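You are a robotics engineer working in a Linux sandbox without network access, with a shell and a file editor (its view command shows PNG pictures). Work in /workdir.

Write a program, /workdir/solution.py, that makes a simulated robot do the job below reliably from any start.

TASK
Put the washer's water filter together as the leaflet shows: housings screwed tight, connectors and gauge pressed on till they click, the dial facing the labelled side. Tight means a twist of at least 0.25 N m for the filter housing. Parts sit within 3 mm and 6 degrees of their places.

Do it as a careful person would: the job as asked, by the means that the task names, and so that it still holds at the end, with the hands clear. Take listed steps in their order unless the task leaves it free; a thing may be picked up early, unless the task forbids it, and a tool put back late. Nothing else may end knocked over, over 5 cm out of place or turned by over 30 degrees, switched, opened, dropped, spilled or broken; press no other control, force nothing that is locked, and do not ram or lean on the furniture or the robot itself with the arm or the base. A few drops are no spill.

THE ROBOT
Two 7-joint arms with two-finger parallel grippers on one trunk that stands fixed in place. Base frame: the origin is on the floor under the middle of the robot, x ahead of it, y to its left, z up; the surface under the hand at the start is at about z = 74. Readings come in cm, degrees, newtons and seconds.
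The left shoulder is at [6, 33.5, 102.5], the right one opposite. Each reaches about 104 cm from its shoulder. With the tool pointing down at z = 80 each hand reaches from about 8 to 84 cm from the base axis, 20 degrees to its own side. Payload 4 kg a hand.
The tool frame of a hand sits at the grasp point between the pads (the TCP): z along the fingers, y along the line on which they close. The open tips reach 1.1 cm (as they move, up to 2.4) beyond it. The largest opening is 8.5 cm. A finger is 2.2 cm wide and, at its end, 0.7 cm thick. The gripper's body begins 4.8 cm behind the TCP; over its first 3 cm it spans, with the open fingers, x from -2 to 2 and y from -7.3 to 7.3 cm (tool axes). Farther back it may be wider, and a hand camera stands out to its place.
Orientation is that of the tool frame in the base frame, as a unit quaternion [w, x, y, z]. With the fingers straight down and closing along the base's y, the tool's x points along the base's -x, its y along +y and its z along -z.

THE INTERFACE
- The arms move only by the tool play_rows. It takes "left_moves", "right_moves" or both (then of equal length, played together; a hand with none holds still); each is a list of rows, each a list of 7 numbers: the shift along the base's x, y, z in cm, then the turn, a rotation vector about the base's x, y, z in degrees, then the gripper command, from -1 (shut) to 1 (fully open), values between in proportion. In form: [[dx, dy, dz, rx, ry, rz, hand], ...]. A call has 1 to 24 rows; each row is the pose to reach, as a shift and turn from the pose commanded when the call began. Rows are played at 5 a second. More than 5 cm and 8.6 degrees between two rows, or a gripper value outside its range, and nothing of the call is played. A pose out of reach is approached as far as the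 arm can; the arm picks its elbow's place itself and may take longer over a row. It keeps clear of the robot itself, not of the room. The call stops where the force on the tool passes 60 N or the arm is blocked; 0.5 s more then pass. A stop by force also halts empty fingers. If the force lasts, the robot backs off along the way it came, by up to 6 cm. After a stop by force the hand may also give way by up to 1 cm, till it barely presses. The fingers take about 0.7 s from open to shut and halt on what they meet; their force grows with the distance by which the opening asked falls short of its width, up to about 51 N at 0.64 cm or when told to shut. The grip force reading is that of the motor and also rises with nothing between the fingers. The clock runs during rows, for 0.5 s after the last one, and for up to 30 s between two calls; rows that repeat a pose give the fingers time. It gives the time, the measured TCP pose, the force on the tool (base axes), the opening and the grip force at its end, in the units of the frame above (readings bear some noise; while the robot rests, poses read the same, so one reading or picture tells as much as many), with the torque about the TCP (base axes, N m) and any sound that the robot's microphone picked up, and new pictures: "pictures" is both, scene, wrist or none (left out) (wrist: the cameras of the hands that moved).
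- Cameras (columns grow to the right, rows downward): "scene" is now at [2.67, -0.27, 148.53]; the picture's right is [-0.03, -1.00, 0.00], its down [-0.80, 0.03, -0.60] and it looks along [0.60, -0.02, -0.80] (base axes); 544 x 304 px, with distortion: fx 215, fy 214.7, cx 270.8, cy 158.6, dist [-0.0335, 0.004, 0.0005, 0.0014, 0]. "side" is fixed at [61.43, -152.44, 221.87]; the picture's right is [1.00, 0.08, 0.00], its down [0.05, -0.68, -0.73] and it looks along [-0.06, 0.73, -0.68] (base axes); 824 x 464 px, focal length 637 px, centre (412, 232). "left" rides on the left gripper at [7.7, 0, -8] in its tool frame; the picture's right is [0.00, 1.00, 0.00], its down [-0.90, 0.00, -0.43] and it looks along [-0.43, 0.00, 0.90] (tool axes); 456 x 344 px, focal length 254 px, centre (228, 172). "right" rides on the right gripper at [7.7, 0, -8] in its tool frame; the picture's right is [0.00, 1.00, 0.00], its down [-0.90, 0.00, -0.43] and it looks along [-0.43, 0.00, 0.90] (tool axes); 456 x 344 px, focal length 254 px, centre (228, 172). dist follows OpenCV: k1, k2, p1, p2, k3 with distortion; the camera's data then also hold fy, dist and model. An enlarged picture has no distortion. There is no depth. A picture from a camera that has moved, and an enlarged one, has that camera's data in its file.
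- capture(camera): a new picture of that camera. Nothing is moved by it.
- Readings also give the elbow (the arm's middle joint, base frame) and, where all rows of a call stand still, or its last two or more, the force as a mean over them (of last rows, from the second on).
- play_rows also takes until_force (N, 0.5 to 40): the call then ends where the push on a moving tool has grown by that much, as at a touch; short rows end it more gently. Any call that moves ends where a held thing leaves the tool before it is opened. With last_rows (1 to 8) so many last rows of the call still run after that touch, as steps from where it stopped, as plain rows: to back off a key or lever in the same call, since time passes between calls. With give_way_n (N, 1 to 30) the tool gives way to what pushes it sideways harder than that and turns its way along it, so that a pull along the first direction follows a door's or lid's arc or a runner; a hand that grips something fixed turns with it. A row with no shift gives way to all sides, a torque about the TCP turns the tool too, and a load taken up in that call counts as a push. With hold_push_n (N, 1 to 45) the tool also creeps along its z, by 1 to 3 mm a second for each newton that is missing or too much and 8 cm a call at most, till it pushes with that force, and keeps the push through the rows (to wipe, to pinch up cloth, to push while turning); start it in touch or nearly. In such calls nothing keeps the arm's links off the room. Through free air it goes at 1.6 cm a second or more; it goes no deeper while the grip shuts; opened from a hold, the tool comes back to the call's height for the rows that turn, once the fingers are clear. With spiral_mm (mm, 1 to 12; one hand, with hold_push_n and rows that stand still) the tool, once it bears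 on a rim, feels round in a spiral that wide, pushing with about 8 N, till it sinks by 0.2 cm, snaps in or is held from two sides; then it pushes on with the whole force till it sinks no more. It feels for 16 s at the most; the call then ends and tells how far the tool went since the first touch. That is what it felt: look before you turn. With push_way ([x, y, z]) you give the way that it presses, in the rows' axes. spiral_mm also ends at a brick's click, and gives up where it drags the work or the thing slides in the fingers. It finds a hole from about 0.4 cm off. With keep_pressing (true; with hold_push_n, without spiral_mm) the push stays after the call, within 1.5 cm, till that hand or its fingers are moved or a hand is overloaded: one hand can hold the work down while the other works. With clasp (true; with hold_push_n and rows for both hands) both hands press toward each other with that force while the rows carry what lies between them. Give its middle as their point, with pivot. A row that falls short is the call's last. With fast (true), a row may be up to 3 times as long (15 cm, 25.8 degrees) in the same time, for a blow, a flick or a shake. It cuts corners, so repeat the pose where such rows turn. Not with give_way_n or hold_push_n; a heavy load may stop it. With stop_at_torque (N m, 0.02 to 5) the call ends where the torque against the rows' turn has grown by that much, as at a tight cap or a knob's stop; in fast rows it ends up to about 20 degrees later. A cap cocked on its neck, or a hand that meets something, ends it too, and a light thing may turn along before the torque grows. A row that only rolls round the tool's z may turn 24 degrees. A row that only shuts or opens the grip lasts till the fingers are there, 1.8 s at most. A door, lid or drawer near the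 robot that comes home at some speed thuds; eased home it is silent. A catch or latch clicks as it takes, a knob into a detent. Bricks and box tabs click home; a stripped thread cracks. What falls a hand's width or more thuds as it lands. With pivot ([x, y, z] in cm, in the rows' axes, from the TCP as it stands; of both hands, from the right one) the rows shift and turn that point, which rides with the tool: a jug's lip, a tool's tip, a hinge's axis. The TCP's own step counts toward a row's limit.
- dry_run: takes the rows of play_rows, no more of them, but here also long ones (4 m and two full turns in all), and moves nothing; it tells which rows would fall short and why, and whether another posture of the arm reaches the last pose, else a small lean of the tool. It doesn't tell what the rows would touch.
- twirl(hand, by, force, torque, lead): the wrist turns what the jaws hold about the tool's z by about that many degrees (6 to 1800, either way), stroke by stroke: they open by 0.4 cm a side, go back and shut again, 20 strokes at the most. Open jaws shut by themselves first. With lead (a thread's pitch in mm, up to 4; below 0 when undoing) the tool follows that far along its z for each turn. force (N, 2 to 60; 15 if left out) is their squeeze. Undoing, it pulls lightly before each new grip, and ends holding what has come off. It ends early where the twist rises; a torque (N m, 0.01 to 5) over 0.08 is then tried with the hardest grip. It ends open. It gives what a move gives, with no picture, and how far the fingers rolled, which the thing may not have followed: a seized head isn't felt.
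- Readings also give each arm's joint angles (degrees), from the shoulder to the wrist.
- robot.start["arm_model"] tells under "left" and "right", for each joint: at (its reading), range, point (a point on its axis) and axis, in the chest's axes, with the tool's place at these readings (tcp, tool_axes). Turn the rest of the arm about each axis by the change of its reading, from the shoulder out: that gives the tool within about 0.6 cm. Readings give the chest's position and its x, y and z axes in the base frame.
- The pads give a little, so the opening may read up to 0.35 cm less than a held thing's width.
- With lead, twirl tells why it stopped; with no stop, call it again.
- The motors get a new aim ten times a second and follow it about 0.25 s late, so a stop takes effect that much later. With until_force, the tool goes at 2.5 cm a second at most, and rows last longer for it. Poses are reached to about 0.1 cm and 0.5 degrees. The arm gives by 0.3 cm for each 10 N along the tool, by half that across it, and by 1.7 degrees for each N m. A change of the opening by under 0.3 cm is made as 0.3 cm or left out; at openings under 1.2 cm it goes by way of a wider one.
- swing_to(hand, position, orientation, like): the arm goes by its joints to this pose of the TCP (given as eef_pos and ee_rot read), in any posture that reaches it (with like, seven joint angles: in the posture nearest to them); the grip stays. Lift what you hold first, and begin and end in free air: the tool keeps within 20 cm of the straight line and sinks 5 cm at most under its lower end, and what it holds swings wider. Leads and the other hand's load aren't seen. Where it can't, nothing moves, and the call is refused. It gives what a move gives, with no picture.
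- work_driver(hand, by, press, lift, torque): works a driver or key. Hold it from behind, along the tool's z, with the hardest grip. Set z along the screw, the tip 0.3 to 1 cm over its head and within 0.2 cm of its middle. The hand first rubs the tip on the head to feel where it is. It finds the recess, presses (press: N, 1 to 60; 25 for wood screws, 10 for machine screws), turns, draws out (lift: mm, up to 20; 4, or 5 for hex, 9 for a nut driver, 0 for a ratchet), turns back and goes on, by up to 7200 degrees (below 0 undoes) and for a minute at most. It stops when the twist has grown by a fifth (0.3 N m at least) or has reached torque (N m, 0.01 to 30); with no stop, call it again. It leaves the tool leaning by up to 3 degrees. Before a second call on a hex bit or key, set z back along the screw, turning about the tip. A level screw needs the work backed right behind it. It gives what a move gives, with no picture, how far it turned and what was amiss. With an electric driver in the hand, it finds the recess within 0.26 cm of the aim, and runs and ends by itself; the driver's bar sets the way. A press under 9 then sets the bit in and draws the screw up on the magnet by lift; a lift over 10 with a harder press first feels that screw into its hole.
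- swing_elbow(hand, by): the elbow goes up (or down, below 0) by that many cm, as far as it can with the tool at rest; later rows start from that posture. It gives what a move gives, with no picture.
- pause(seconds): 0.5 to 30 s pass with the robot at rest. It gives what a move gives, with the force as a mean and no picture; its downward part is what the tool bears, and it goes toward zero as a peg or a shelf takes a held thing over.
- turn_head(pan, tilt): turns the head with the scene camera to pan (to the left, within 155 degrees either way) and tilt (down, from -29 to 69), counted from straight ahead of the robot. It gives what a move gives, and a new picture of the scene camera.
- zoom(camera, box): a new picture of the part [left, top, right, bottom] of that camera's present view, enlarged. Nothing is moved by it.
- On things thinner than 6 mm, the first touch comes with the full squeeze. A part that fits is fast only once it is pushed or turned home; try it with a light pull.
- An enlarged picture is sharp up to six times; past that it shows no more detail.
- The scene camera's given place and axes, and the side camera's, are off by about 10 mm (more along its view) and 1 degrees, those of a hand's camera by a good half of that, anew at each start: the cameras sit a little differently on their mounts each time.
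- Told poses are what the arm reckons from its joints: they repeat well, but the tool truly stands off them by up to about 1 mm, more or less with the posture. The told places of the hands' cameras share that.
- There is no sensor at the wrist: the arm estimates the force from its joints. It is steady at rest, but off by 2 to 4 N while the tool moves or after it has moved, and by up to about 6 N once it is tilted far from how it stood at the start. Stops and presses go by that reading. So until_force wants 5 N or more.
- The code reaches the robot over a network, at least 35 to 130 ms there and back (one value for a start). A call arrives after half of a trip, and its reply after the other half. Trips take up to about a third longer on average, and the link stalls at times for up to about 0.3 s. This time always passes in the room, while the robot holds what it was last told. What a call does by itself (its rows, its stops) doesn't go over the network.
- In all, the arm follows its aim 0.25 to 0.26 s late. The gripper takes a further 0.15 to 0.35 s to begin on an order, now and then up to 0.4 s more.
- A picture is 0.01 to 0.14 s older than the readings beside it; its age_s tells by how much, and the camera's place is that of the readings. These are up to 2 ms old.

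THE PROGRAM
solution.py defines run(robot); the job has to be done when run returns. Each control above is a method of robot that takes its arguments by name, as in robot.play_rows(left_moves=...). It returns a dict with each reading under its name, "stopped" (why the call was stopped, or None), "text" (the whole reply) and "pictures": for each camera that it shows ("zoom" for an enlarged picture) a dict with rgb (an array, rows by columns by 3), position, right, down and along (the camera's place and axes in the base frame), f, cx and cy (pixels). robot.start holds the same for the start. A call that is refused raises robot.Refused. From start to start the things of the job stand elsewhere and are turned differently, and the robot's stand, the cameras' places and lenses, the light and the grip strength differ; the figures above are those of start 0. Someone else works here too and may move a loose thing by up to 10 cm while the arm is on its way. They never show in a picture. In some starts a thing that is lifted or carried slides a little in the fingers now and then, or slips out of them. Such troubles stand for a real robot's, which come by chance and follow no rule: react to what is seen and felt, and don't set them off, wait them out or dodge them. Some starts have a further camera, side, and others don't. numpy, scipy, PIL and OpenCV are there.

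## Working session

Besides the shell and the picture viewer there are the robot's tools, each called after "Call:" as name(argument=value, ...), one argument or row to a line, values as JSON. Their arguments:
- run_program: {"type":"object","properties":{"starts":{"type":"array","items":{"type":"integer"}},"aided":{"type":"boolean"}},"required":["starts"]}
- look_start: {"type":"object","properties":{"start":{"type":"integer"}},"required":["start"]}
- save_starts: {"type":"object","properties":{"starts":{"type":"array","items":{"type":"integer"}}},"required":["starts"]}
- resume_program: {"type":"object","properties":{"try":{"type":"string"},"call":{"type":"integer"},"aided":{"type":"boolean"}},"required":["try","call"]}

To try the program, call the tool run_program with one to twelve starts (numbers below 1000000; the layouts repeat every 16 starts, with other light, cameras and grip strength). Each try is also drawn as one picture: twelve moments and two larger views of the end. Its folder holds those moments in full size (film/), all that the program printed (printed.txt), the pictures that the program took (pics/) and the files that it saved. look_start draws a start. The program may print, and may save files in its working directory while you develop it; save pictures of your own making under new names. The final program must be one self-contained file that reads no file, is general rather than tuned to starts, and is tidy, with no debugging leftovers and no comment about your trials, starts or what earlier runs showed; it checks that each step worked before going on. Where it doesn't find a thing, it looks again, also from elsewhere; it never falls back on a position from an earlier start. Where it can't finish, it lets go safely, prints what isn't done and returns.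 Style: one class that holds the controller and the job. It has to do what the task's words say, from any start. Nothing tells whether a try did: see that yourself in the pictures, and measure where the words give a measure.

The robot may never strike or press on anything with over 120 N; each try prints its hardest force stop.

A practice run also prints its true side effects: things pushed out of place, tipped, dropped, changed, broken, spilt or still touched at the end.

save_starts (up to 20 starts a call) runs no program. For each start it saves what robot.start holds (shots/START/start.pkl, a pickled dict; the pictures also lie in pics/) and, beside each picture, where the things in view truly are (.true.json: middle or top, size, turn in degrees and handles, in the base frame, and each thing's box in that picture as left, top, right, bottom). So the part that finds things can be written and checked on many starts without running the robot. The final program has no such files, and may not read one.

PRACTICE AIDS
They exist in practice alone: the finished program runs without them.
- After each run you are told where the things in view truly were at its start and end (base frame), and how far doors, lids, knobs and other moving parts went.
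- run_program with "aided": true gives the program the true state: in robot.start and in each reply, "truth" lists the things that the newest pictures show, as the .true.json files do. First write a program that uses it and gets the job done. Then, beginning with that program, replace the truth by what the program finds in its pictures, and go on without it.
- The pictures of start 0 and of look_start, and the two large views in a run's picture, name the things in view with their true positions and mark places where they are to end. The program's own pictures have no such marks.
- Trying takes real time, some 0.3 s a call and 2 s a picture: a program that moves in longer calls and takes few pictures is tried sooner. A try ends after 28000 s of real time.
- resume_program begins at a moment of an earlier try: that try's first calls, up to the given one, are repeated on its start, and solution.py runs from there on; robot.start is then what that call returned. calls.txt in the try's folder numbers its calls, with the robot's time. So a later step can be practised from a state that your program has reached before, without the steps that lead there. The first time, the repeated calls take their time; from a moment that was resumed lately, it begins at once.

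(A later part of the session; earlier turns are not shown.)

```bash
cd /workdir && ls && wc -l src/*.py && cat build.sh && cat src/a_geo.py src/b_things.py
```

```text
bak
build.sh
exp
pics
runs
shots
solution.py
src
start0
tools
view
  258 src/a_geo.py
  160 src/b_things.py
  357 src/c_sight.py
  174 src/d_motion.py
  225 src/e_look.py
  119 src/f_plan.py
  297 src/g_job.py
   89 src/x_dev.py
 1679 total
#!/bin/sh
# build.sh [dev [experiment.py]]
cd /workdir; cat src/[a-w]_*.py > solution.py
if [ "$1" = dev ]; then cat src/x_dev.py $2 >> solution.py; fi
python -m pyflakes solution.py 2>/dev/null; python -c "import ast;ast.parse(open('solution.py').read())"; wc -l solution.py
"""Puts the washer's water filter together as its leaflet shows.

Lengths are in cm and angles in degrees. A pose is a 4 x 4 matrix; most helpers also take
stacks of them. Everything on the table is modelled by convex pieces, which serve both to
find it in pictures and to keep the hands clear of it.
"""
import re
from types import SimpleNamespace

import cv2
import numpy as np
from scipy.ndimage import gaussian_filter1d
from scipy.optimize import least_squares
from scipy.spatial.transform import Rotation

UP = np.array([0.0, 0.0, 1.0])


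# ------------------------------------------------------------------------------------ poses

def shift(x=0.0, y=0.0, z=0.0):
    x, y, z = np.broadcast_arrays(x, y, z)
    pose = np.tile(np.eye(4), x.shape + (1, 1))
    pose[..., :3, 3] = np.stack([x, y, z], -1)
    return pose


def turn(axis, degrees):
    i, j = {'x': (1, 2), 'y': (2, 0), 'z': (0, 1)}[axis]
    angle = np.radians(degrees)
    pose = np.tile(np.eye(4), np.shape(angle) + (1, 1))
    pose[..., i, i] = pose[..., j, j] = np.cos(angle)
    pose[..., j, i], pose[..., i, j] = np.sin(angle), -np.sin(angle)
    return pose


def twist(six):
    """The pose of a shift followed by a rotation vector."""
    pose = shift(*six[:3])
    pose[:3, :3] = Rotation.from_rotvec(six[3:], degrees=True).as_matrix()
    return pose


def step_between(start, end):
    """The shift and the rotation vector, in base axes, that lead from one pose to another."""
    rotation = Rotation.from_matrix(end[:3, :3] @ start[:3, :3].T)
    return np.r_[end[:3, 3] - start[:3, 3], rotation.as_rotvec(degrees=True)]


def line(start, end, count):
    """Evenly spaced poses after start, up to end."""
    step = step_between(start, end)
    base = shift(*-start[:3, 3]) @ start
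    return [shift(*start[:3, 3]) @ twist(step * k / count) @ base for k in range(1, count + 1)]


def row_share(start, end):
    """How many of the longest rows it takes from one pose to another."""
    step = step_between(start, end)
    return max(length(step[:3]) / 4.8, length(step[3:]) / 8.3)


def apply(pose, points):
    return points @ np.swapaxes(pose[..., :3, :3], -1, -2) + pose[..., None, :3, 3]


def place(pose, point):
    return pose[..., :3, :3] @ point + pose[..., :3, 3]


def length(vectors):
    return np.linalg.norm(vectors, axis=-1)


def unit(vectors):
    return vectors / np.maximum(length(vectors), 1e-9)[..., None]


def tilt(pose):
    """Angle between a pose's z axis and the vertical."""
    return np.degrees(np.arccos(np.clip(pose[..., 2, 2], -1, 1)))


def heading(pose):
    """The turn about the vertical of an upright or downward pose."""
    return np.degrees(np.arctan2(-pose[..., 0, 1], pose[..., 1, 1]))


def pointing_down(yaw, lean=0.0):
    """A tool orientation; with lean, the fingers swing away from the hand camera's side."""
    return turn('z', yaw) @ turn('y', 180.0 - lean)


# ------------------------------------------------------------------------------------- arms

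SIDES = {'left': 1, 'right': -1}
SHOULDER = np.array([6.0, 33.0, 102.48])
UPPER_ARM, FOREARM, WRIST_TO_TCP = 42.07, 31.43, 30.95
LINK_OFFSETS = (1.18, -1.3)
JOINT_LOW = np.array([-165, 0, -165, 8, -150, 10, -168])
JOINT_HIGH = np.array([165, 120, 165, 143, 150, 115, 168])
SWIVEL = 22.0           # how far the elbow is held out from its highest place
SWIVEL_PLAY = 14.0      # and by how much it may wander
FULL_OPENING = 8.5
LENS = shift(7.7, 0, -8) @ turn('y', -25.6) @ turn('z', 90)
SIGHT_LINE = np.array([(2.5, 0, -2.2, .5), (4.6, 0, -4.6, .5)])


def shoulder(hand):
    return SHOULDER * (1, SIDES[hand], 1)


def wrist_offset(hand, poses):
    return poses[..., :3, 3] - WRIST_TO_TCP * poses[..., :3, 2] - shoulder(hand)


def elbow_axes(hand, reach):
    """The directions up and outward, square to the line from shoulder to wrist."""
    along = unit(reach)
    up = unit(UP - along[..., 2:] * along)
    return up, np.cross(up, along) * SIDES[hand]


def zyz(matrix):
    return np.degrees(np.stack([np.arctan2(matrix[..., 1, 2], matrix[..., 0, 2]),
                                np.arccos(np.clip(matrix[..., 2, 2], -1, 1)),
                                np.arctan2(matrix[..., 2, 1], -matrix[..., 2, 0])], -1))


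def plain_joints(hand, poses, swivel):
    """Elbow-up inverse kinematics of an arm without sideways offsets; beyond reach joint 4 is 0."""
    reach = wrist_offset(hand, poses)
    span = length(reach)[..., None]
    up, out = elbow_axes(hand, reach)
    near = np.clip((UPPER_ARM ** 2 - FOREARM ** 2 + span ** 2) / (2 * span * UPPER_ARM), -.9999, .9999)
    aside = np.cos(np.radians(swivel)) * up + np.sin(np.radians(swivel)) * out
    z = near * reach / span + np.sqrt(1 - near ** 2) * aside
    x = unit(reach - z * np.sum(reach * z, -1, keepdims=True))
    upper = np.stack([x, np.cross(z, x), z], -1)
    bend = (span[..., 0] ** 2 - UPPER_ARM ** 2 - FOREARM ** 2) / (2 * UPPER_ARM * FOREARM)
    elbow = np.degrees(np.arccos(np.clip(bend, -1, 1)))
    lower = upper @ turn('y', elbow)[..., :3, :3]
    wrist = np.swapaxes(lower, -1, -2) @ (poses @ turn('z', 180))[..., :3, :3]
    side = SIDES[hand]
    return np.concatenate([zyz(upper) * (-side, 1, side), elbow[..., None], zyz(wrist) * (side, 1, side)], -1)


def pose_for(hand, joints, offsets=LINK_OFFSETS):
    """Forward kinematics."""
    side = SIDES[hand]
    q = np.moveaxis(joints * (-side, 1, side, 1, side, 1, side), -1, 0)
    return (shift(*shoulder(hand)) @ turn('z', q[0]) @ turn('y', q[1]) @ shift(y=side * offsets[0])
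            @ turn('z', q[2]) @ shift(z=UPPER_ARM) @ turn('y', q[3]) @ shift(0, side * offsets[1], FOREARM)
            @ turn('z', q[4]) @ turn('y', q[5]) @ turn('z', q[6] + 180) @ shift(z=WRIST_TO_TCP))


def joints_for(hand, poses, swivel=SWIVEL):
    """Inverse kinematics, corrected once for the links' sideways offsets."""
    joints = plain_joints(hand, poses, swivel)
    corrected = poses.copy()
    corrected[..., :3, 3] -= (pose_for(hand, joints) - pose_for(hand, joints, (0, 0)))[..., :3, 3]
    return plain_joints(hand, corrected, swivel)


def slack(hand, poses):
    """Degrees by which the worst joint stays in its working range, wherever the elbow wanders."""
    joints = np.stack([joints_for(hand, poses, SWIVEL + play) for play in (-SWIVEL_PLAY, SWIVEL_PLAY)])
    off_trunk = 3 * (wrist_offset(hand, poses)[..., 0] - 12)
    return np.minimum(np.minimum(joints - JOINT_LOW, JOINT_HIGH - joints).min(axis=(0, -1)), off_trunk)


def within_reach(hand, poses, margin=1.0):
    """The poses, drawn level toward the shoulder where the arm would be stretched."""
    reach = wrist_offset(hand, poses)
    allowed = np.sqrt(np.maximum((UPPER_ARM + FOREARM - margin) ** 2 - reach[..., 2] ** 2, 0))
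    back = unit(reach[..., :2]) * np.maximum(length(reach[..., :2]) - allowed, 0)[..., None]
    return shift(-back[..., 0], -back[..., 1]) @ poses


def standoff(hand, grasps):
    """From where a hand looks at what it is about to take."""
    return within_reach(hand, grasps @ shift(z=-8), 1.5)


def tip_reach(opening):
    """How far the fingertips stand beyond the TCP."""
    return np.sqrt(5.75 ** 2 - (opening / 2 - 0.55) ** 2) - 3.3


def hand_spheres(opening):
    """Spheres (x, y, z, radius) in the tool frame that cover fingers, body, cameras and wrist."""
    half, tip = opening / 2, tip_reach(opening)
    finger = [(x, half + y, tip - back, 0) for x in (-1.1, -.37, .37, 1.1)
              for back, thick in ((0, .7), (.7, .8), (1.4, 1.15), (2.4, 1.3), (3.5, 1.3)) for y in (0, thick)]
    links = [(x, y, z, 1.1) for x in (-.7, .7)
             for y, z in ((half + 1.1, tip - 4.3), (half + 2.1, tip - 5.6), (half * .6 + 3.7, tip * .5 - 6.3))]
    one_side = np.array(finger + links + [(0, 3, -6.9, 2.1), (0, 5, -9, 2), (6, 3.3, -14, 2.3)])
    middle = [(0, 0, -6.9, 2.1), (0, 0, -10.5, 4.2), (0, 0, -14, 4.4), (0, 0, -19, 4.6), (0, 0, -25, 5.5),
              (0, 0, -31, 6), (8, 0, -8.8, 1.9), (6, 0, -10.5, 1.6), (6, 0, -14, 2.3), (-4.3, 0, -10.5, 2.2)]
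    return np.vstack([one_side, one_side * (1, -1, 1, 1), middle])


# ----------------------------------------------------------------------------------- shapes

def turned(profile, colour, at=np.eye(4), core=(0.0, 0.0)):
    """A convex piece: (height, radius) pairs swept round a rectangle of half sides core."""
    profile, core = np.array(profile, float), np.array(core, float)
    angles = (np.arange(48) + .5) * np.pi / 24
    round_ = np.stack([np.cos(angles), np.sin(angles)], -1)
    corners = np.vstack([np.c_[np.sign(round_) * core + radius * round_, np.full(48, z)] for z, radius in profile])
    corners = apply(at, corners)
    middle = corners.mean(0)
    return SimpleNamespace(profile=profile, core=core, colour=colour, inverse=np.linalg.inv(at), corners=corners,
                           middle=middle, size=length(corners - middle).max())


def post(radius, bottom, top, colour, x=0.0, y=0.0, bevel=0.0):
    return turned([(bottom, radius), (top - bevel - 1e-3, radius), (top, radius - bevel)], colour, shift(x, y))


def block(xs, ys, bottom, top, colour, at=np.eye(4)):
    core = (np.ptp(xs) / 2 - .1, np.ptp(ys) / 2 - .1)
    return turned([(bottom, .1), (top, .1)], colour, at @ shift(np.mean(xs), np.mean(ys)), core)


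def grounded(piece):
    """The piece, drawn as it is but solid down into the table."""
    piece.profile[0, 0] = -5
    return piece


def distance_to(piece, points):
    """Signed distance of points, given in the frame of the piece's thing."""
    local = points @ piece.inverse[:3, :3].T + piece.inverse[:3, 3]
    heights, radii = piece.profile.T
    beside = np.abs(local[..., :2]) - piece.core
    across = (length(np.maximum(beside, 0)) + np.minimum(beside.max(-1), 0)
              - np.interp(local[..., 2], heights, radii))
    along = np.maximum(heights[0] - local[..., 2], local[..., 2] - heights[-1])
    return np.hypot(np.maximum(across, 0), np.maximum(along, 0)) + np.minimum(np.maximum(across, along), 0)


def clearance(poses, spheres, things):
    """For each pose, the least gap (up to 3 cm) between the things and spheres or points that ride on it."""
    points = apply(poses, spheres[:, :3])
    radii = np.broadcast_to(spheres[:, 3:].sum(1), points.shape[:-1])
    gaps = np.full(radii.shape, 3.0)
    for thing in things:
        local = (points - thing.pose[:3, 3]) @ thing.pose[:3, :3]
        near = length(np.maximum(np.abs(local - thing.middle) - thing.half_sides, 0)) - radii < 3
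        if near.any():
            nearest = np.min([distance_to(piece, local[near]) for piece in thing.pieces], 0)
            gaps[near] = np.minimum(gaps[near], nearest - radii[near])
    return gaps.min(-1)


def lowest(poses, spheres):
    return (apply(poses, spheres[:, :3])[..., 2] - spheres[:, 3:].sum(1)).min(-1)


# ----------------------------------------------------------------------------------- things
# The manifold's frame has its origin on the table under the middle boss, x away from the
# labelled side and y toward IN. A part's frame has its origin at its foot and z up its axis.

TABLE = 74.0
WORK_AREA = np.array([[24.0, -60.0], [112.0, 60.0]])
BOSSES = {'sediment': (8.2, 'cream'), 'carbon': (0.0, 'black'), 'resin': (-8.2, 'orange')}
PORTS = {'inlet': (14.6, 'blue'), 'outlet': (-14.6, 'green')}
GAUGE_PORT = -19.2
BOSS_TOP, SPIGOT_TOP, PORT_TOP, GAUGE_PORT_TOP, RACK_TOP = 4.3, 5.8, 5.3, 4.35, 1.2

MANIFOLD = [block((-5.2, 5.2), (-22.5, 18.5), 0, .3, None), block((-3.6, 3.6), (-20.9, 16.9), .3, 2.65, 'dark'),
            block((-3.6, 3.6), (-20.9, 16.9), 2.65, 2.7, 'dark'),
            *(post(2.2, 2.7, BOSS_TOP, 'dark', y=y, bevel=.2) for y, _ in BOSSES.values()),
            *(post(.65, BOSS_TOP, SPIGOT_TOP, colour, y=y, bevel=.2) for y, colour in BOSSES.values()),
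            *(post(1.4, 2.7, 3.5, colour, y=y) for y, colour in PORTS.values()),
            *(post(1.03, 3.5, PORT_TOP, 'brass', y=y, bevel=.1) for y, _ in PORTS.values()),
            post(.88, 2.7, GAUGE_PORT_TOP, 'brass', y=GAUGE_PORT, bevel=.1)]
LABELS = [block((-3.6, -3.4), (-16.5, 16.5), 1.0, 2.1, None)]
RACK = [block((9.12, 13.86), (-8.45, 18.45), 0, .45, 'wood'),
        block((10.1, 10.68), (-6.6, 16.5), .45, RACK_TOP, 'wood'), block((12.3, 12.88), (-6.6, 16.5), .45, RACK_TOP, 'wood')]
STAND = [block((9.5, 13.5), (-24.1, -11.8), 0, .8, 'wood'),
         post(1.18, .8, 2.05, 'wood', 11.5, -14.8), post(1.0, .8, 2.3, 'wood', 11.5, -20.8)]
FIXTURES = [grounded(piece) for piece in MANIFOLD + RACK + STAND]
LEAFLET = [block((0, .4), (-21, 21), 0, 30.5, 'white', turn('y', 30))]
SPINS = turn('z', np.arange(0, 360, 15))
FACINGS = turn('z', np.array([0, 180]))
ROUND = turn('z', np.arange(0, 360, 10))


def leanings(angles, count):
    """No turn, and tilts by each of the angles in so many directions."""
    about = turn('z', np.arange(count) * 360 / count)[:, None]
    return np.concatenate([[np.eye(4)], *(about @ turn('y', np.array(angles)) @ np.linalg.inv(about))])


def either_way_up(height):
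    return np.concatenate([SPINS, shift(z=height) @ turn('x', 180) @ SPINS])


def fingers(opening):
    """The two fingers, in the tool frame."""
    half, tip = opening / 2, tip_reach(opening)
    return [block((-1.2, 1.2), (side * half, side * (half + thick)), tip - 8, tip - back, None)
            for side in (-1, 1) for back, thick in ((0, .8), (1.2, 1.4), (3.5, 3.5))]


def make_hold(height, lean, depth, width, final=False, at=np.eye(4), cost=0.0):
    """A grasp across a part's axis with the fingertips depth beyond it; a final one can seat the part."""
    pose = at @ shift(z=height) @ pointing_down(0, lean) @ shift(z=depth - tip_reach(width))
    end_on = abs(unit((pose @ LENS - pose)[:3, 3])[2]) > .9       # the camera then sees little of the part
    return SimpleNamespace(pose=pose, width=width, final=final, cost=cost + 6 * end_on)


def top_holds(height, depth, width, final_lean):
    return [make_hold(height, lean, depth * np.cos(np.radians(2 * lean)), width, abs(lean) <= final_lean)
            for lean in (0, -15, 15, -30, 30)]


def side_holds(heights, radius, width, final_lean=0, at=np.eye(4)):
    """Grasps of a lying part, as deep as the table allows and less so."""
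    holds = []
    for lean in range(45, 136, 15):
        angle = np.radians(lean)
        depth = min(1.2, (radius - .13 - 1.1 * abs(np.cos(angle))) / np.sin(angle))
        holds += [make_hold(height, sign * lean, depth - less, width, lean <= final_lean, at, 6 * less)
                  for height in heights for sign in (1, -1) for less in (0, min(radius / 3, .5))]
    return holds


def end_holds(height, depths):
    """Grasps of a lying part from end to end."""
    return [make_hold(0, 0, depth, height, at=shift(z=height / 2) @ turn('x', 90) @ facing)
            for depth in depths for facing in FACINGS]


def make_thing(name, pieces, key, rests, **more):
    """Something to look for by its key piece's colour; each way to rest is a stack of poses."""
    points = np.vstack([piece.corners for piece in pieces])
    return SimpleNamespace(name=name, pieces=pieces, key=key, rests=rests, pose=None, points=points, misses=[],
                           middle=(points.min(0) + points.max(0)) / 2, half_sides=np.ptp(points, axis=0) / 2, **more)


def make_part(kind, name, pieces, key, holds, y, levels, radius=None, standing=(0,), spins=SPINS,
              rolls=np.eye(4)[None], more_rests=()):
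    """A part with its seat at y; its foot has the given levels as it enters, first rests and is home.

    It looks the same after any of its spins, and its rolls are the turns that a grip does not prevent.
    """
    height = max(piece.corners[:, 2].max() for piece in pieces)
    centred = shift(z=-height / 2)
    standing = [shift(z=height / 2) @ turn('y', [angle]) @ centred for angle in standing]
    lying = [shift(z=radius) @ ROUND @ turn('y', -90) @ centred] if radius else []
    return make_thing(name, pieces, pieces[key], [*standing, *lying, *more_rests], kind=kind, holds=holds, spins=spins,
                      rolls=rolls, height=height, entry=levels[0], rest=levels[1], seat=shift(0, y, levels[2]),
                      stands=bool(standing), lying=np.reshape(lying, (-1, 4, 4))[::3], seated=False)


def ring(name, y):
    pieces = [turned([(0, 2.5), (.07, 2.68), (.25, 2.75), (.43, 2.68), (.5, 2.5)], 'red'), post(2.25, .24, .26, None)]
    holds = [make_hold(0, 0, .16, .77, True, shift(0, 2.36, .25) @ facing) for facing in FACINGS]
    return make_part('ring', f'sealing ring of the {name} stage', pieces, 0, holds, y, (SPIGOT_TOP, BOSS_TOP, 2.65))


def cartridge(name, y, colour):
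    pieces = [post(1.89, 0, .5, 'grey'), post(1.87, .5, 7.5, colour), post(1.89, 7.5, 8, 'grey', bevel=.1)]
    holds = top_holds(6.9, 1.0, 3.78, 30) + side_holds([6.2], 1.89, 3.78, 45) + end_holds(8.0, (0, .6))
    return make_part('cartridge', f'{name} cartridge', pieces, 1, holds, y, (SPIGOT_TOP, BOSS_TOP, BOSS_TOP), 1.89,
                     spins=either_way_up(8))


def housing(name, y):
    pieces = [post(2.83, 0, 1.88, 'white'), turned([(1.9, 2.28), (2.7, 2.58), (9.35, 2.58), (9.65, 2.28)], 'teal'),
              post(2.8, 1.88, 1.9, 'white')]
    holds = top_holds(8.4, .8, 5.17, 0) + side_holds([5.8], 2.65, 5.17)
    return make_part('housing', f'housing of the {name} stage', pieces, 1, holds, y, (BOSS_TOP + 8, 3.95, 3.2), 2.76, (0, 180))


def strainer(y):
    pieces = [turned([(0, .6), (.1, .7), (.35, .7)], 'yellow'), post(.63, .35, 2.85, None),
              post(.7, 2.85, 3.2, 'yellow', bevel=.1)]
    holds = top_holds(2.65, .35, 1.35, 15) + side_holds([1.6], .7, 1.35) + end_holds(3.2, (0, .4))
    return make_part('strainer', 'strainer', pieces, 2, holds, y, (PORT_TOP, 3.5, 3.5), .7, spins=either_way_up(3.2))


def connector(name, y, colour):
    pieces = [turned([(0, 1.38), (3.5, 1.38), (3.8, 1.09)], colour), post(.65, 3.8, 6, colour, bevel=.1)]
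    holds = top_holds(5.1, .9, 1.28, 0) + side_holds([2.2], 1.38, 2.76) + end_holds(6.0, (.6, .9))
    return make_part('connector', f'{name} connector', pieces, 0, holds, y, (PORT_TOP + 1.4, PORT_TOP - .3, 3.5), 1.38)


def gauge():
    """Its dial faces along -x."""
    case = [[(-1.0, 2.1), (.77, 2.1), (.92, 1.95)], [(-1.0, 2.0), (-.99, 2.0)], [(.91, 1.97), (.92, 1.97)]]
    pieces = [turned([(0, .4), (.1, .49), (1.6, .49)], 'brass'), post(.76, 1.6, 2.6, 'brass'),
              *(turned(profile, None, shift(z=4.6) @ turn('y', 90)) for profile in case)]
    centre = shift(z=4.6)
    holds = top_holds(4.6, .8, 4.19, 30)
    for angle in (0, -40, 40):
        holds += side_holds([0], .98, 4.19, 0 if angle else 60, centre @ turn('x', angle))
    holds += [make_hold(0, lean, .5, 1.98, abs(lean) <= 60, centre @ turn('z', 90)) for lean in range(-75, 76, 15)]
    rolls = centre @ turn('x', np.arange(-15, 16, 5)) @ np.linalg.inv(centre)
    on_rim = shift(z=2.1) @ ROUND @ turn('x', 69) @ np.linalg.inv(centre)
    return make_part('gauge', 'gauge', pieces, 1, holds, GAUGE_PORT, (GAUGE_PORT_TOP, 2.85, 2.75), .98, (),
                     FACINGS, rolls, [on_rim])


def misses_at(thing, pose):
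    """How often a close look or a grip has come to nothing at that place."""
    return sum(length(place(pose - missed, thing.middle)) < 2 for missed in thing.misses)


def parts_in_order():
    """The parts, in the order of the leaflet's steps."""
    return [*(ring(name, y) for name, (y, _) in BOSSES.items()),
            *(cartridge(name, y, colour) for name, (y, colour) in BOSSES.items()),
            *(housing(name, y) for name, (y, _) in BOSSES.items()), strainer(PORTS['inlet'][0]),
            *(connector(name, y, colour) for name, (y, colour) in PORTS.items()), gauge()]
```

```bash
cd /workdir && cat src/c_sight.py
```

```text
# ------------------------------------------------------------------------------------ sight
# A view holds a picture in multiples of the table's colour, which takes out exposure and
# colour cast. A colour is the mean and spread of log(red/green), log(blue/green), log(green).

COLOURS = {
    'table': ((0.0, 0.0, -.08), (.025, .045, .25)),
    'wood': ((.11, -.15, -.25), (.05, .08, .35)),
    'dark': ((-.08, .16, -.85), (.05, .08, .35)),
    'black': ((-.04, .1, -1.35), (.06, .09, .28)),
    'white': ((-.055, .11, .05), (.035, .06, .25)),
    'cream': ((-.04, .09, -.06), (.035, .06, .22)),
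    'grey': ((-.085, .17, -.15), (.04, .06, .35)),
    'teal': ((-.21, .15, -.3), (.05, .06, .2)),
    'red': ((.74, .03, -.85), (.12, .08, .3)),
    'orange': ((.33, -.63, -.55), (.06, .17, .3)),
    'yellow': ((.04, -.54, .05), (.04, .16, .22)),
    'brass': ((.15, -.57, -.5), (.06, .2, .45)),
    'green': ((-.52, -.28, -.3), (.11, .11, .35)),
    'blue': ((-.46, .59, -.55), (.12, .1, .35))}
LIKENESS, SURE_LIKENESS = .5, .72
CONTRASTS = np.array([[.25, 1.0, .5], [.25, -1.0, .5], [.25, 0.0, -1.0]], np.float32)


def camera_pose(picture):
    pose = shift(*picture['position'])
    pose[:3, :3] = Rotation.from_matrix(np.array([picture[axis] for axis in ('right', 'down', 'along')]).T).as_matrix()
    return pose


def make_view(picture, camera, things):
    """The view of an undistorted picture, taken from the given camera pose."""
    view = SimpleNamespace(camera=camera, focal=picture['f'], centre=np.array([picture['cx'], picture['cy']]) - .5,
                           rgb=picture['rgb'].astype(np.float32), hidden=np.zeros(picture['rgb'].shape[:2], bool))
    pixels = np.argwhere(~cover(view, things))[::23]
    bare = pixels[in_work_area(on_level(view, pixels[:, ::-1], TABLE))]
    view.rgb /= np.median(view.rgb[tuple((bare if len(bare) > 50 else pixels).T)], 0) + 1e-3
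    return view


def in_work_area(places):
    return np.all((places[..., :2] > WORK_AREA[0]) & (places[..., :2] < WORK_AREA[1]), -1)


def project(view, points):
    local = (points - view.camera[:3, 3]) @ view.camera[:3, :3]
    return local[..., :2] / np.maximum(local[..., 2:], 1.0) * view.focal + view.centre


def on_level(view, pixels, height):
    """Where the pixels' rays meet a level plane."""
    rays = np.insert((pixels - view.centre) / view.focal, 2, 1, -1) @ view.camera[:3, :3].T
    return view.camera[:3, 3] + rays * (height - view.camera[2, 3]) / np.minimum(rays[..., 2:], -.05)


def set_on(view, thing, pose, level):
    """The pose, slid along its line of sight till the thing's lowest point is on the level."""
    middle = place(pose, thing.middle)
    return shift(*on_level(view, project(view, middle), middle[2] + level - lowest(pose, thing.points)) - middle) @ pose


def pixels_per_cm(view, point):
    return view.focal / max((point - view.camera[:3, 3]) @ view.camera[:3, 2], 1.0)


def reframe(view, corner, size, scale):
    """The view's picture from a corner on, scaled; what lies outside it counts as hidden."""
    warp = np.c_[np.eye(2), -np.asarray(corner)] * scale
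    rgb = cv2.GaussianBlur(view.rgb, (0, 0), .45 / scale) if scale < .8 else view.rgb
    size = tuple(int(side) for side in size)
    return SimpleNamespace(camera=view.camera, focal=view.focal * scale, centre=(view.centre - corner) * scale,
                           rgb=cv2.warpAffine(rgb, warp, size, borderMode=cv2.BORDER_REPLICATE),
                           hidden=cv2.warpAffine(view.hidden.astype(np.uint8), warp, size, borderValue=1) > 0)


def close_up(view, pieces, poses, margin, scale):
    """The part of the view that shows the pieces at any of the poses, with a margin in pixels."""
    corners = np.vstack([piece.corners[::4] for piece in pieces])
    pixels = project(view, apply(np.array(poses), corners)).reshape(-1, 2).clip(0, view.hidden.shape[::-1])
    corner = np.floor(pixels.min(0) - margin)
    return reframe(view, corner, (pixels.max(0) + margin - corner) * scale + 1, scale)


def draw(view, pieces, pose):
    """Numbers each pixel by the piece that shows there, from 1; also gives the corners on each outline."""
    eye = (view.camera[:3, 3] - pose[:3, 3]) @ pose[:3, :3]
    depths = [abs(piece.middle[2] - eye[2]) + 1e-4 * length(piece.middle - eye) for piece in pieces]
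    labels, outlines = np.zeros(view.hidden.shape, np.uint8), {}
    for k in np.argsort(depths)[::-1].tolist():
        pixels = project(view, apply(pose, pieces[k].corners))
        hull = cv2.convexHull(pixels.astype(np.float32), returnPoints=False)[:, 0]
        cv2.fillConvexPoly(labels, np.round(pixels[hull] * 16).astype(np.int32), k + 1, shift=4)
        outlines[k] = pieces[k].corners[hull]
    return labels, outlines


def cover(view, things):
    """The pixels on or next to the things."""
    labels = np.zeros(view.hidden.shape, np.uint8)
    for thing in things:
        labels |= draw(view, thing.pieces, thing.pose)[0]
    return cv2.dilate(labels, np.ones((5, 5))) > 0


def masked(view, things):
    return SimpleNamespace(**{**vars(view), 'hidden': view.hidden | cover(view, things)})


def in_front_of(view, things, point):
    """The things that are not plainly farther from the camera than the point, seen from above."""
    away = length((point - view.camera[:3, 3])[:2])
    return [thing for thing in things
            if not 1 < length((place(thing.pose, thing.middle) - point)[:2])
            or length((place(thing.pose, thing.middle) - view.camera[:3, 3])[:2]) < away + 2]


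def colour_misses(rgb, colours):
    """One channel for each colour: the square of how many spreads a pixel lies off it."""
    red, green, blue = np.moveaxis(np.log((rgb + .06) / 1.06), -1, 0)
    shade = np.stack([red - green, blue - green, green], -1)
    means, spreads = np.array([COLOURS[name] for name in colours], np.float32).transpose(1, 0, 2)
    return np.sum(((shade[..., None, :] - means) / spreads) ** 2, -1)


def colour_chances(view, colours):
    """One channel for each colour: how likely a pixel is to show it rather than the table or wood."""
    fits = (1 + colour_misses(view.rgb, ('table', 'wood', *colours)) / 6) ** -5
    return fits[..., 2:] / (fits[..., 2:] + fits[..., :1] + fits[..., 1:2] + 2e-3) * ~view.hidden[..., None]


def colours_of(pieces):
    return sorted({piece.colour for piece in pieces} - {None})


def edge_directions(channels, sharp):
    """Twice the direction of the edge at each pixel, as a vector no longer than 1."""
    across, down = (cv2.Sobel(channels, cv2.CV_32F, *order) / 8 for order in ((1, 0), (0, 1)))
    doubled = np.stack([np.sum(across ** 2 - down ** 2, -1), 2 * np.sum(across * down, -1)], -1)
    return doubled / (np.sum(across ** 2 + down ** 2, -1, keepdims=True) + sharp ** 2)


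def outline(view, pieces, pose):
    """Visible points on the pieces' outlines, in the thing's frame, with their outward normals in the picture."""
    labels, outlines = draw(view, pieces, pose)
    labels[view.hidden] = 0
    labels[[0, 1, -2, -1]] = labels[:, [0, 1, -2, -1]] = 0
    points, normals = [], []
    for k, corners in outlines.items():
        corners = np.vstack([corners, corners[:1]])
        sides = np.diff(project(view, apply(pose, corners)), axis=0)
        run = np.r_[0, np.cumsum(length(sides))]
        stations = np.linspace(0, run[-1], int(np.clip(run[-1] / 3, 12, 150)), endpoint=False)
        along = np.stack([np.interp(stations, run, column) for column in corners.T], -1)
        outward = unit(sides)[np.searchsorted(run[:-1], stations, 'right') - 1, ::-1] * (1, -1)
        inside = np.round(project(view, apply(pose, along)) - outward).astype(int)
        visible = labels[tuple(np.clip(inside[:, ::-1], 0, np.array(labels.shape) - 1).T)] == k + 1
        points.append(along[visible])
        normals.append(outward[visible])
    return np.vstack(points), np.vstack(normals)


def nearest_edges(channels, pixels, normals, width):
    """How far along its normal each pixel's best edge lies, and how much that edge is to be trusted.

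    The last channel tells where the thing's colours are; an edge at which they end is preferred.
    """
    offsets = np.arange(-width - 1.5, width + 1.6, .5)
    places = pixels[:, None] + normals[:, None] * offsets[:, None]
    sideways = normals[:, None, ::-1] * (1, -1)
    profile = sum(cv2.remap(channels, (places + k * sideways).astype(np.float32), None, cv2.INTER_LINEAR,
                            borderMode=cv2.BORDER_REPLICATE) for k in (-1, 0, 1)) / 3
    slope = 2 * length(gaussian_filter1d(profile[..., :3], 1.3, axis=1, order=1, mode='nearest'))
    ending = np.maximum(-gaussian_filter1d(profile[..., 3], 3, axis=1, order=1, mode='nearest'), 0)[:, 1:-1]
    before, here, after = slope[:, :-2], slope[:, 1:-1], slope[:, 2:]
    peaks = (np.sqrt(here) * (1 + 15 * ending) * np.exp(-(offsets[1:-1] / width) ** 2)
             * ((here >= before) & (here >= after)))
    best = np.arange(len(pixels)), peaks.argmax(1)
    fraction = (before - after)[best] / np.minimum((before - 2 * here + after)[best], -1e-6)
    return offsets[1:-1][best[1]] + .25 * fraction.clip(-1, 1), np.minimum(here[best] / .04, 1) * (peaks[best] > 0)


def fit(view, pieces, pose, frame, play, widest=.4):
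    """Moves a pose till its outlines lie on the picture's edges; play is its freedom in the given frame."""
    scale = pixels_per_cm(view, frame[:3, 3])
    view = close_up(view, pieces, [pose], 2 * scale, 1)
    channels = np.dstack([view.rgb @ CONTRASTS, colour_chances(view, colours_of(pieces)).max(-1)])
    inner, change = np.linalg.inv(frame) @ pose, np.zeros(6)
    for width in np.geomspace(widest, widest / 4, 6):
        pose = frame @ twist(change) @ inner
        points, normals = outline(view, pieces, pose)
        if len(points) < 12:
            break
        pixels = project(view, apply(pose, points))
        reach = max(width * scale, 1.5)
        offsets, trust = nearest_edges(channels, pixels, normals, reach)
        slopes = np.stack([np.sum((project(view, apply(frame @ twist(change + nudge) @ inner, points)) - pixels)
                                  * normals, -1) for nudge in np.eye(6) * 1e-3], -1) * 1e3
        step, prior = np.zeros(6), 1 / np.square(play)
        for _ in range(8):
            weights = trust / (1 + ((offsets - slopes @ step) / (reach / 3)) ** 2) / (.05 * scale + .5) ** 2
            step = np.linalg.solve(slopes.T * weights @ slopes + np.diag(prior),
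                                   slopes.T * weights @ offsets - prior * change)
        change = change + step
    return frame @ twist(change) @ inner


def edge_marks(view, pieces, pose):
    """For points along the pieces' visible outline, from 0 to 1: how plainly the picture has an edge there."""
    view = close_up(view, pieces, [pose], 8, 1)
    points, normals = outline(view, pieces, pose)
    if len(points) < 12:
        return np.zeros(1)
    places = project(view, apply(pose, points))[:, None] + normals[:, None] * np.array([[-.7], [0], [.7]])
    edges = cv2.remap(edge_directions(view.rgb @ CONTRASTS, .015), places.astype(np.float32), None, cv2.INTER_LINEAR)
    doubled = np.c_[normals[:, 0] ** 2 - normals[:, 1] ** 2, 2 * normals.prod(1)]
    return np.sum(edges * doubled[:, None], -1).max(1).clip(0, 1) ** 2


def agreement(view, pieces, pose):
    return edge_marks(view, pieces, pose).mean()


def line_of_sight(view, point):
    """A frame at the point whose z runs along the camera's ray."""
    z = unit(point - view.camera[:3, 3])
    y = unit(np.cross(z, view.camera[:3, 0]))
    frame = shift(*point)
    frame[:3, :3] = np.stack([np.cross(y, z), y, z], -1)
    return frame


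def extent(pieces):
    """The middle of a thing and its radius about that."""
    corners = np.vstack([piece.corners for piece in pieces])
    middle = (corners.min(0) + corners.max(0)) / 2
    return middle, length(corners - middle).max()


def stencil(view, pieces, pose, colours):
    """Weights on edge directions and colour chances that add up to about 1 where the pieces show."""
    labels = draw(view, pieces, pose)[0]
    left, top, width, height = cv2.boundingRect(cv2.dilate(labels, np.ones((7, 7))))
    box = np.s_[top:top + height, left:left + width]
    labels, shown = labels[box], ~view.hidden[box]
    if np.count_nonzero(labels * shown) <= np.count_nonzero(labels) / 8:
        return None, None
    around = (cv2.dilate(labels, np.ones((7, 7))) > 0) & (labels == 0) & shown
    areas = np.array([[piece.colour == colour for colour in colours] for piece in pieces])[labels - (labels > 0)]
    areas &= labels[..., None] > 0
    lines = edge_directions(cv2.GaussianBlur(np.dstack([labels > 0, areas]).astype(np.float32), (0, 0), .6), .2)
    if length(lines)[shown].sum() < length(lines).sum() / 4:
        return None, None
    lines, areas = lines * shown[..., None], areas * shown[..., None]
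    sizes = areas.sum((0, 1)) + 1e-3
    patches = (areas / sizes - .7 * around[..., None] / (around.sum() + 1)) * np.sqrt(sizes) / np.sqrt(sizes).sum()
    return (left, top), np.dstack([lines / (length(lines).sum() + 1e-3), patches]).astype(np.float32) * .6


def search(view, pieces, poses, span):
    """Slides each pose across the picture by up to span; gives the best likeness to the picture and its pose."""
    middle, radius = extent(pieces)
    fineness = max(24 / radius, 4)
    scale, slide = fineness / pixels_per_cm(view, place(poses[0], middle)), int(span * fineness)
    window, colours = close_up(view, pieces, poses, (slide + 6) / scale, scale), colours_of(pieces)
    edges = edge_directions(window.rgb @ CONTRASTS, .02) * ~window.hidden[..., None]
    seen = np.pad(np.dstack([edges, colour_chances(window, colours)]), ((slide, slide), (slide, slide), (0, 0)))
    best = -1.0, poses[0]
    for pose in poses:
        corner, weights = stencil(window, pieces, pose, colours)
        if corner is None:
            continue
        patch = seen[corner[1]:, corner[0]:][:weights.shape[0] + 2 * slide, :weights.shape[1] + 2 * slide]
        scores = sum(cv2.matchTemplate(patch[..., k], weights[..., k], cv2.TM_CCORR) for k in range(seen.shape[2]))
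        _, score, _, peak = cv2.minMaxLoc(scores)
        if score > best[0]:
            best = score, shift(*view.camera[:3, :2] @ np.subtract(peak, slide) / fineness) @ pose
    return best


def rough_poses(view, wanted, lead, level):
    """For each of a thing's ways to rest, its best likeness and pose with its key piece near the lead pixel."""
    for rests in wanted.rests:
        keys, pixel = place(rests, wanted.key.middle), lead
        for span in (wanted.key.size / 2 + 1, wanted.key.size / 4 + .5):
            poses = shift(*(on_level(view, pixel, level + keys[:, 2:]) - keys).T) @ rests
            likeness, pose = search(view, wanted.pieces, poses, span)
            pixel = project(view, place(pose, wanted.key.middle))
        yield likeness, pose


def colour_fault(view, pieces, pose):
    """By how many spreads the worst of the pieces' main colours is missed, even by its truer pixels."""
    view = close_up(view, pieces, [pose], 2, 1)
    labels, faults = draw(view, pieces, pose)[0] * ~view.hidden, [0.0]
    for colour in colours_of(pieces):
        area = np.isin(labels, [k + 1 for k, piece in enumerate(pieces) if piece.colour == colour])
        if area.sum() > max(25, .06 * np.count_nonzero(labels)):
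            faults.append(np.percentile(colour_misses(view.rgb[area], [colour]), 35))
    return np.sqrt(max(faults))


def rating(view, pieces, pose):
    """How well the picture bears out a pose, in colours and in edges; about 0.9 where it is plain to see."""
    doubt = .15 * max(colour_fault(view, pieces, pose) - 2, 0) ** 2
    return (search(view, pieces, [pose], 0)[0] + agreement(view, pieces, pose)) / 2 - doubt


def blobs(view, wanted, known):
    """Pixels at which the colour of a thing's key piece gathers over the work area, the likeliest first."""
    fineness = min(3, 15 / wanted.key.size)
    scale, size = fineness / pixels_per_cm(view, on_level(view, view.centre, TABLE)), fineness * wanted.key.size
    small = reframe(view, np.zeros(2), np.array(view.hidden.shape[::-1]) * scale, scale)
    places = on_level(small, np.indices(small.hidden.shape[::-1]).T, TABLE + wanted.middle[2])
    chance = colour_chances(small, [wanted.key.colour])[..., 0] ** 2
    chance *= in_work_area(places) * (1 - .8 * cover(small, known))
    near, far = (cv2.GaussianBlur(chance, (0, 0), k * size, borderType=cv2.BORDER_CONSTANT) for k in (.85, 1.7))
    heights = near - .7 * far
    for _ in range(8):
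        _, height, _, peak = cv2.minMaxLoc(heights)
        if height > .005:
            yield np.array(peak) / scale
        cv2.circle(heights, peak, int(1.3 * size + 2), 0, -1)


def dial_marks(view, pose):
    """The share of dark marks on the gauge's face toward the camera: a tenth on the dial, none on the back."""
    side = np.sign((view.camera[:3, 3] - pose[:3, 3]) @ pose[:3, 0])
    face = np.dstack([np.full((33, 33), .95 * side), *np.mgrid[-1.6:1.61:.1, 3:6.21:.1]])
    pixels = project(view, apply(pose, face)).astype(np.float32)
    shades = cv2.remap(view.rgb[..., 1], pixels, None, cv2.INTER_LINEAR)
    darker = 1 - shades / (cv2.medianBlur(cv2.medianBlur(shades, 5), 5) + 1e-3)
    return np.mean(darker[length(face[..., 1:] - (0, 4.6)) < 1.6] > .12)


def mosaic(views):
    """One view out of several that were taken from the same place."""
    focal, centre, size = 830, np.array([760, 220]), (1520, 600)
    tiles = [reframe(view, view.centre - centre * view.focal / focal, size, focal / view.focal) for view in views]
    weights = np.array([cv2.distanceTransform(np.uint8(~tile.hidden), cv2.DIST_L1, 3) for tile in tiles]) + 1e-4
    rgb = sum(tile.rgb * weight[..., None] for tile, weight in zip(tiles, weights / weights.sum(0)))
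    return SimpleNamespace(camera=views[0].camera, focal=focal, centre=centre, rgb=rgb, hidden=weights.max(0) < 1)


def calibrate(sightings):
    """A hand camera's mounting error and the manifold's pose, from pairs of told camera pose and pose seen from it."""
    def misfit(values):
        error, manifold = twist(values[:6]), twist(np.r_[values[6:9], 0, 0, values[9]])
        misses = []
        for told, seen in sightings:
            looked_at = told[:3, 3] + told[:3, 2] * (seen[2, 3] - told[2, 3]) / told[2, 2]
            around = looked_at + 6 * np.vstack([np.eye(3)[:2], -np.eye(3)[:2]])
            misses.append(apply(told @ error @ np.linalg.inv(told) @ seen @ np.linalg.inv(manifold), around) - around)
        return np.r_[np.ravel(misses) / .1, values[:6], (values[8] - TABLE) / .1]
    start = np.r_[np.zeros(6), step_between(np.eye(4), sightings[0][1])[[0, 1, 2, 5]]]
    result = least_squares(misfit, start, loss='soft_l1')
    return twist(result.x[:6]), twist(np.r_[result.x[6:9], 0, 0, result.x[9]]), np.abs(result.fun[:-7]).max() * .1
```

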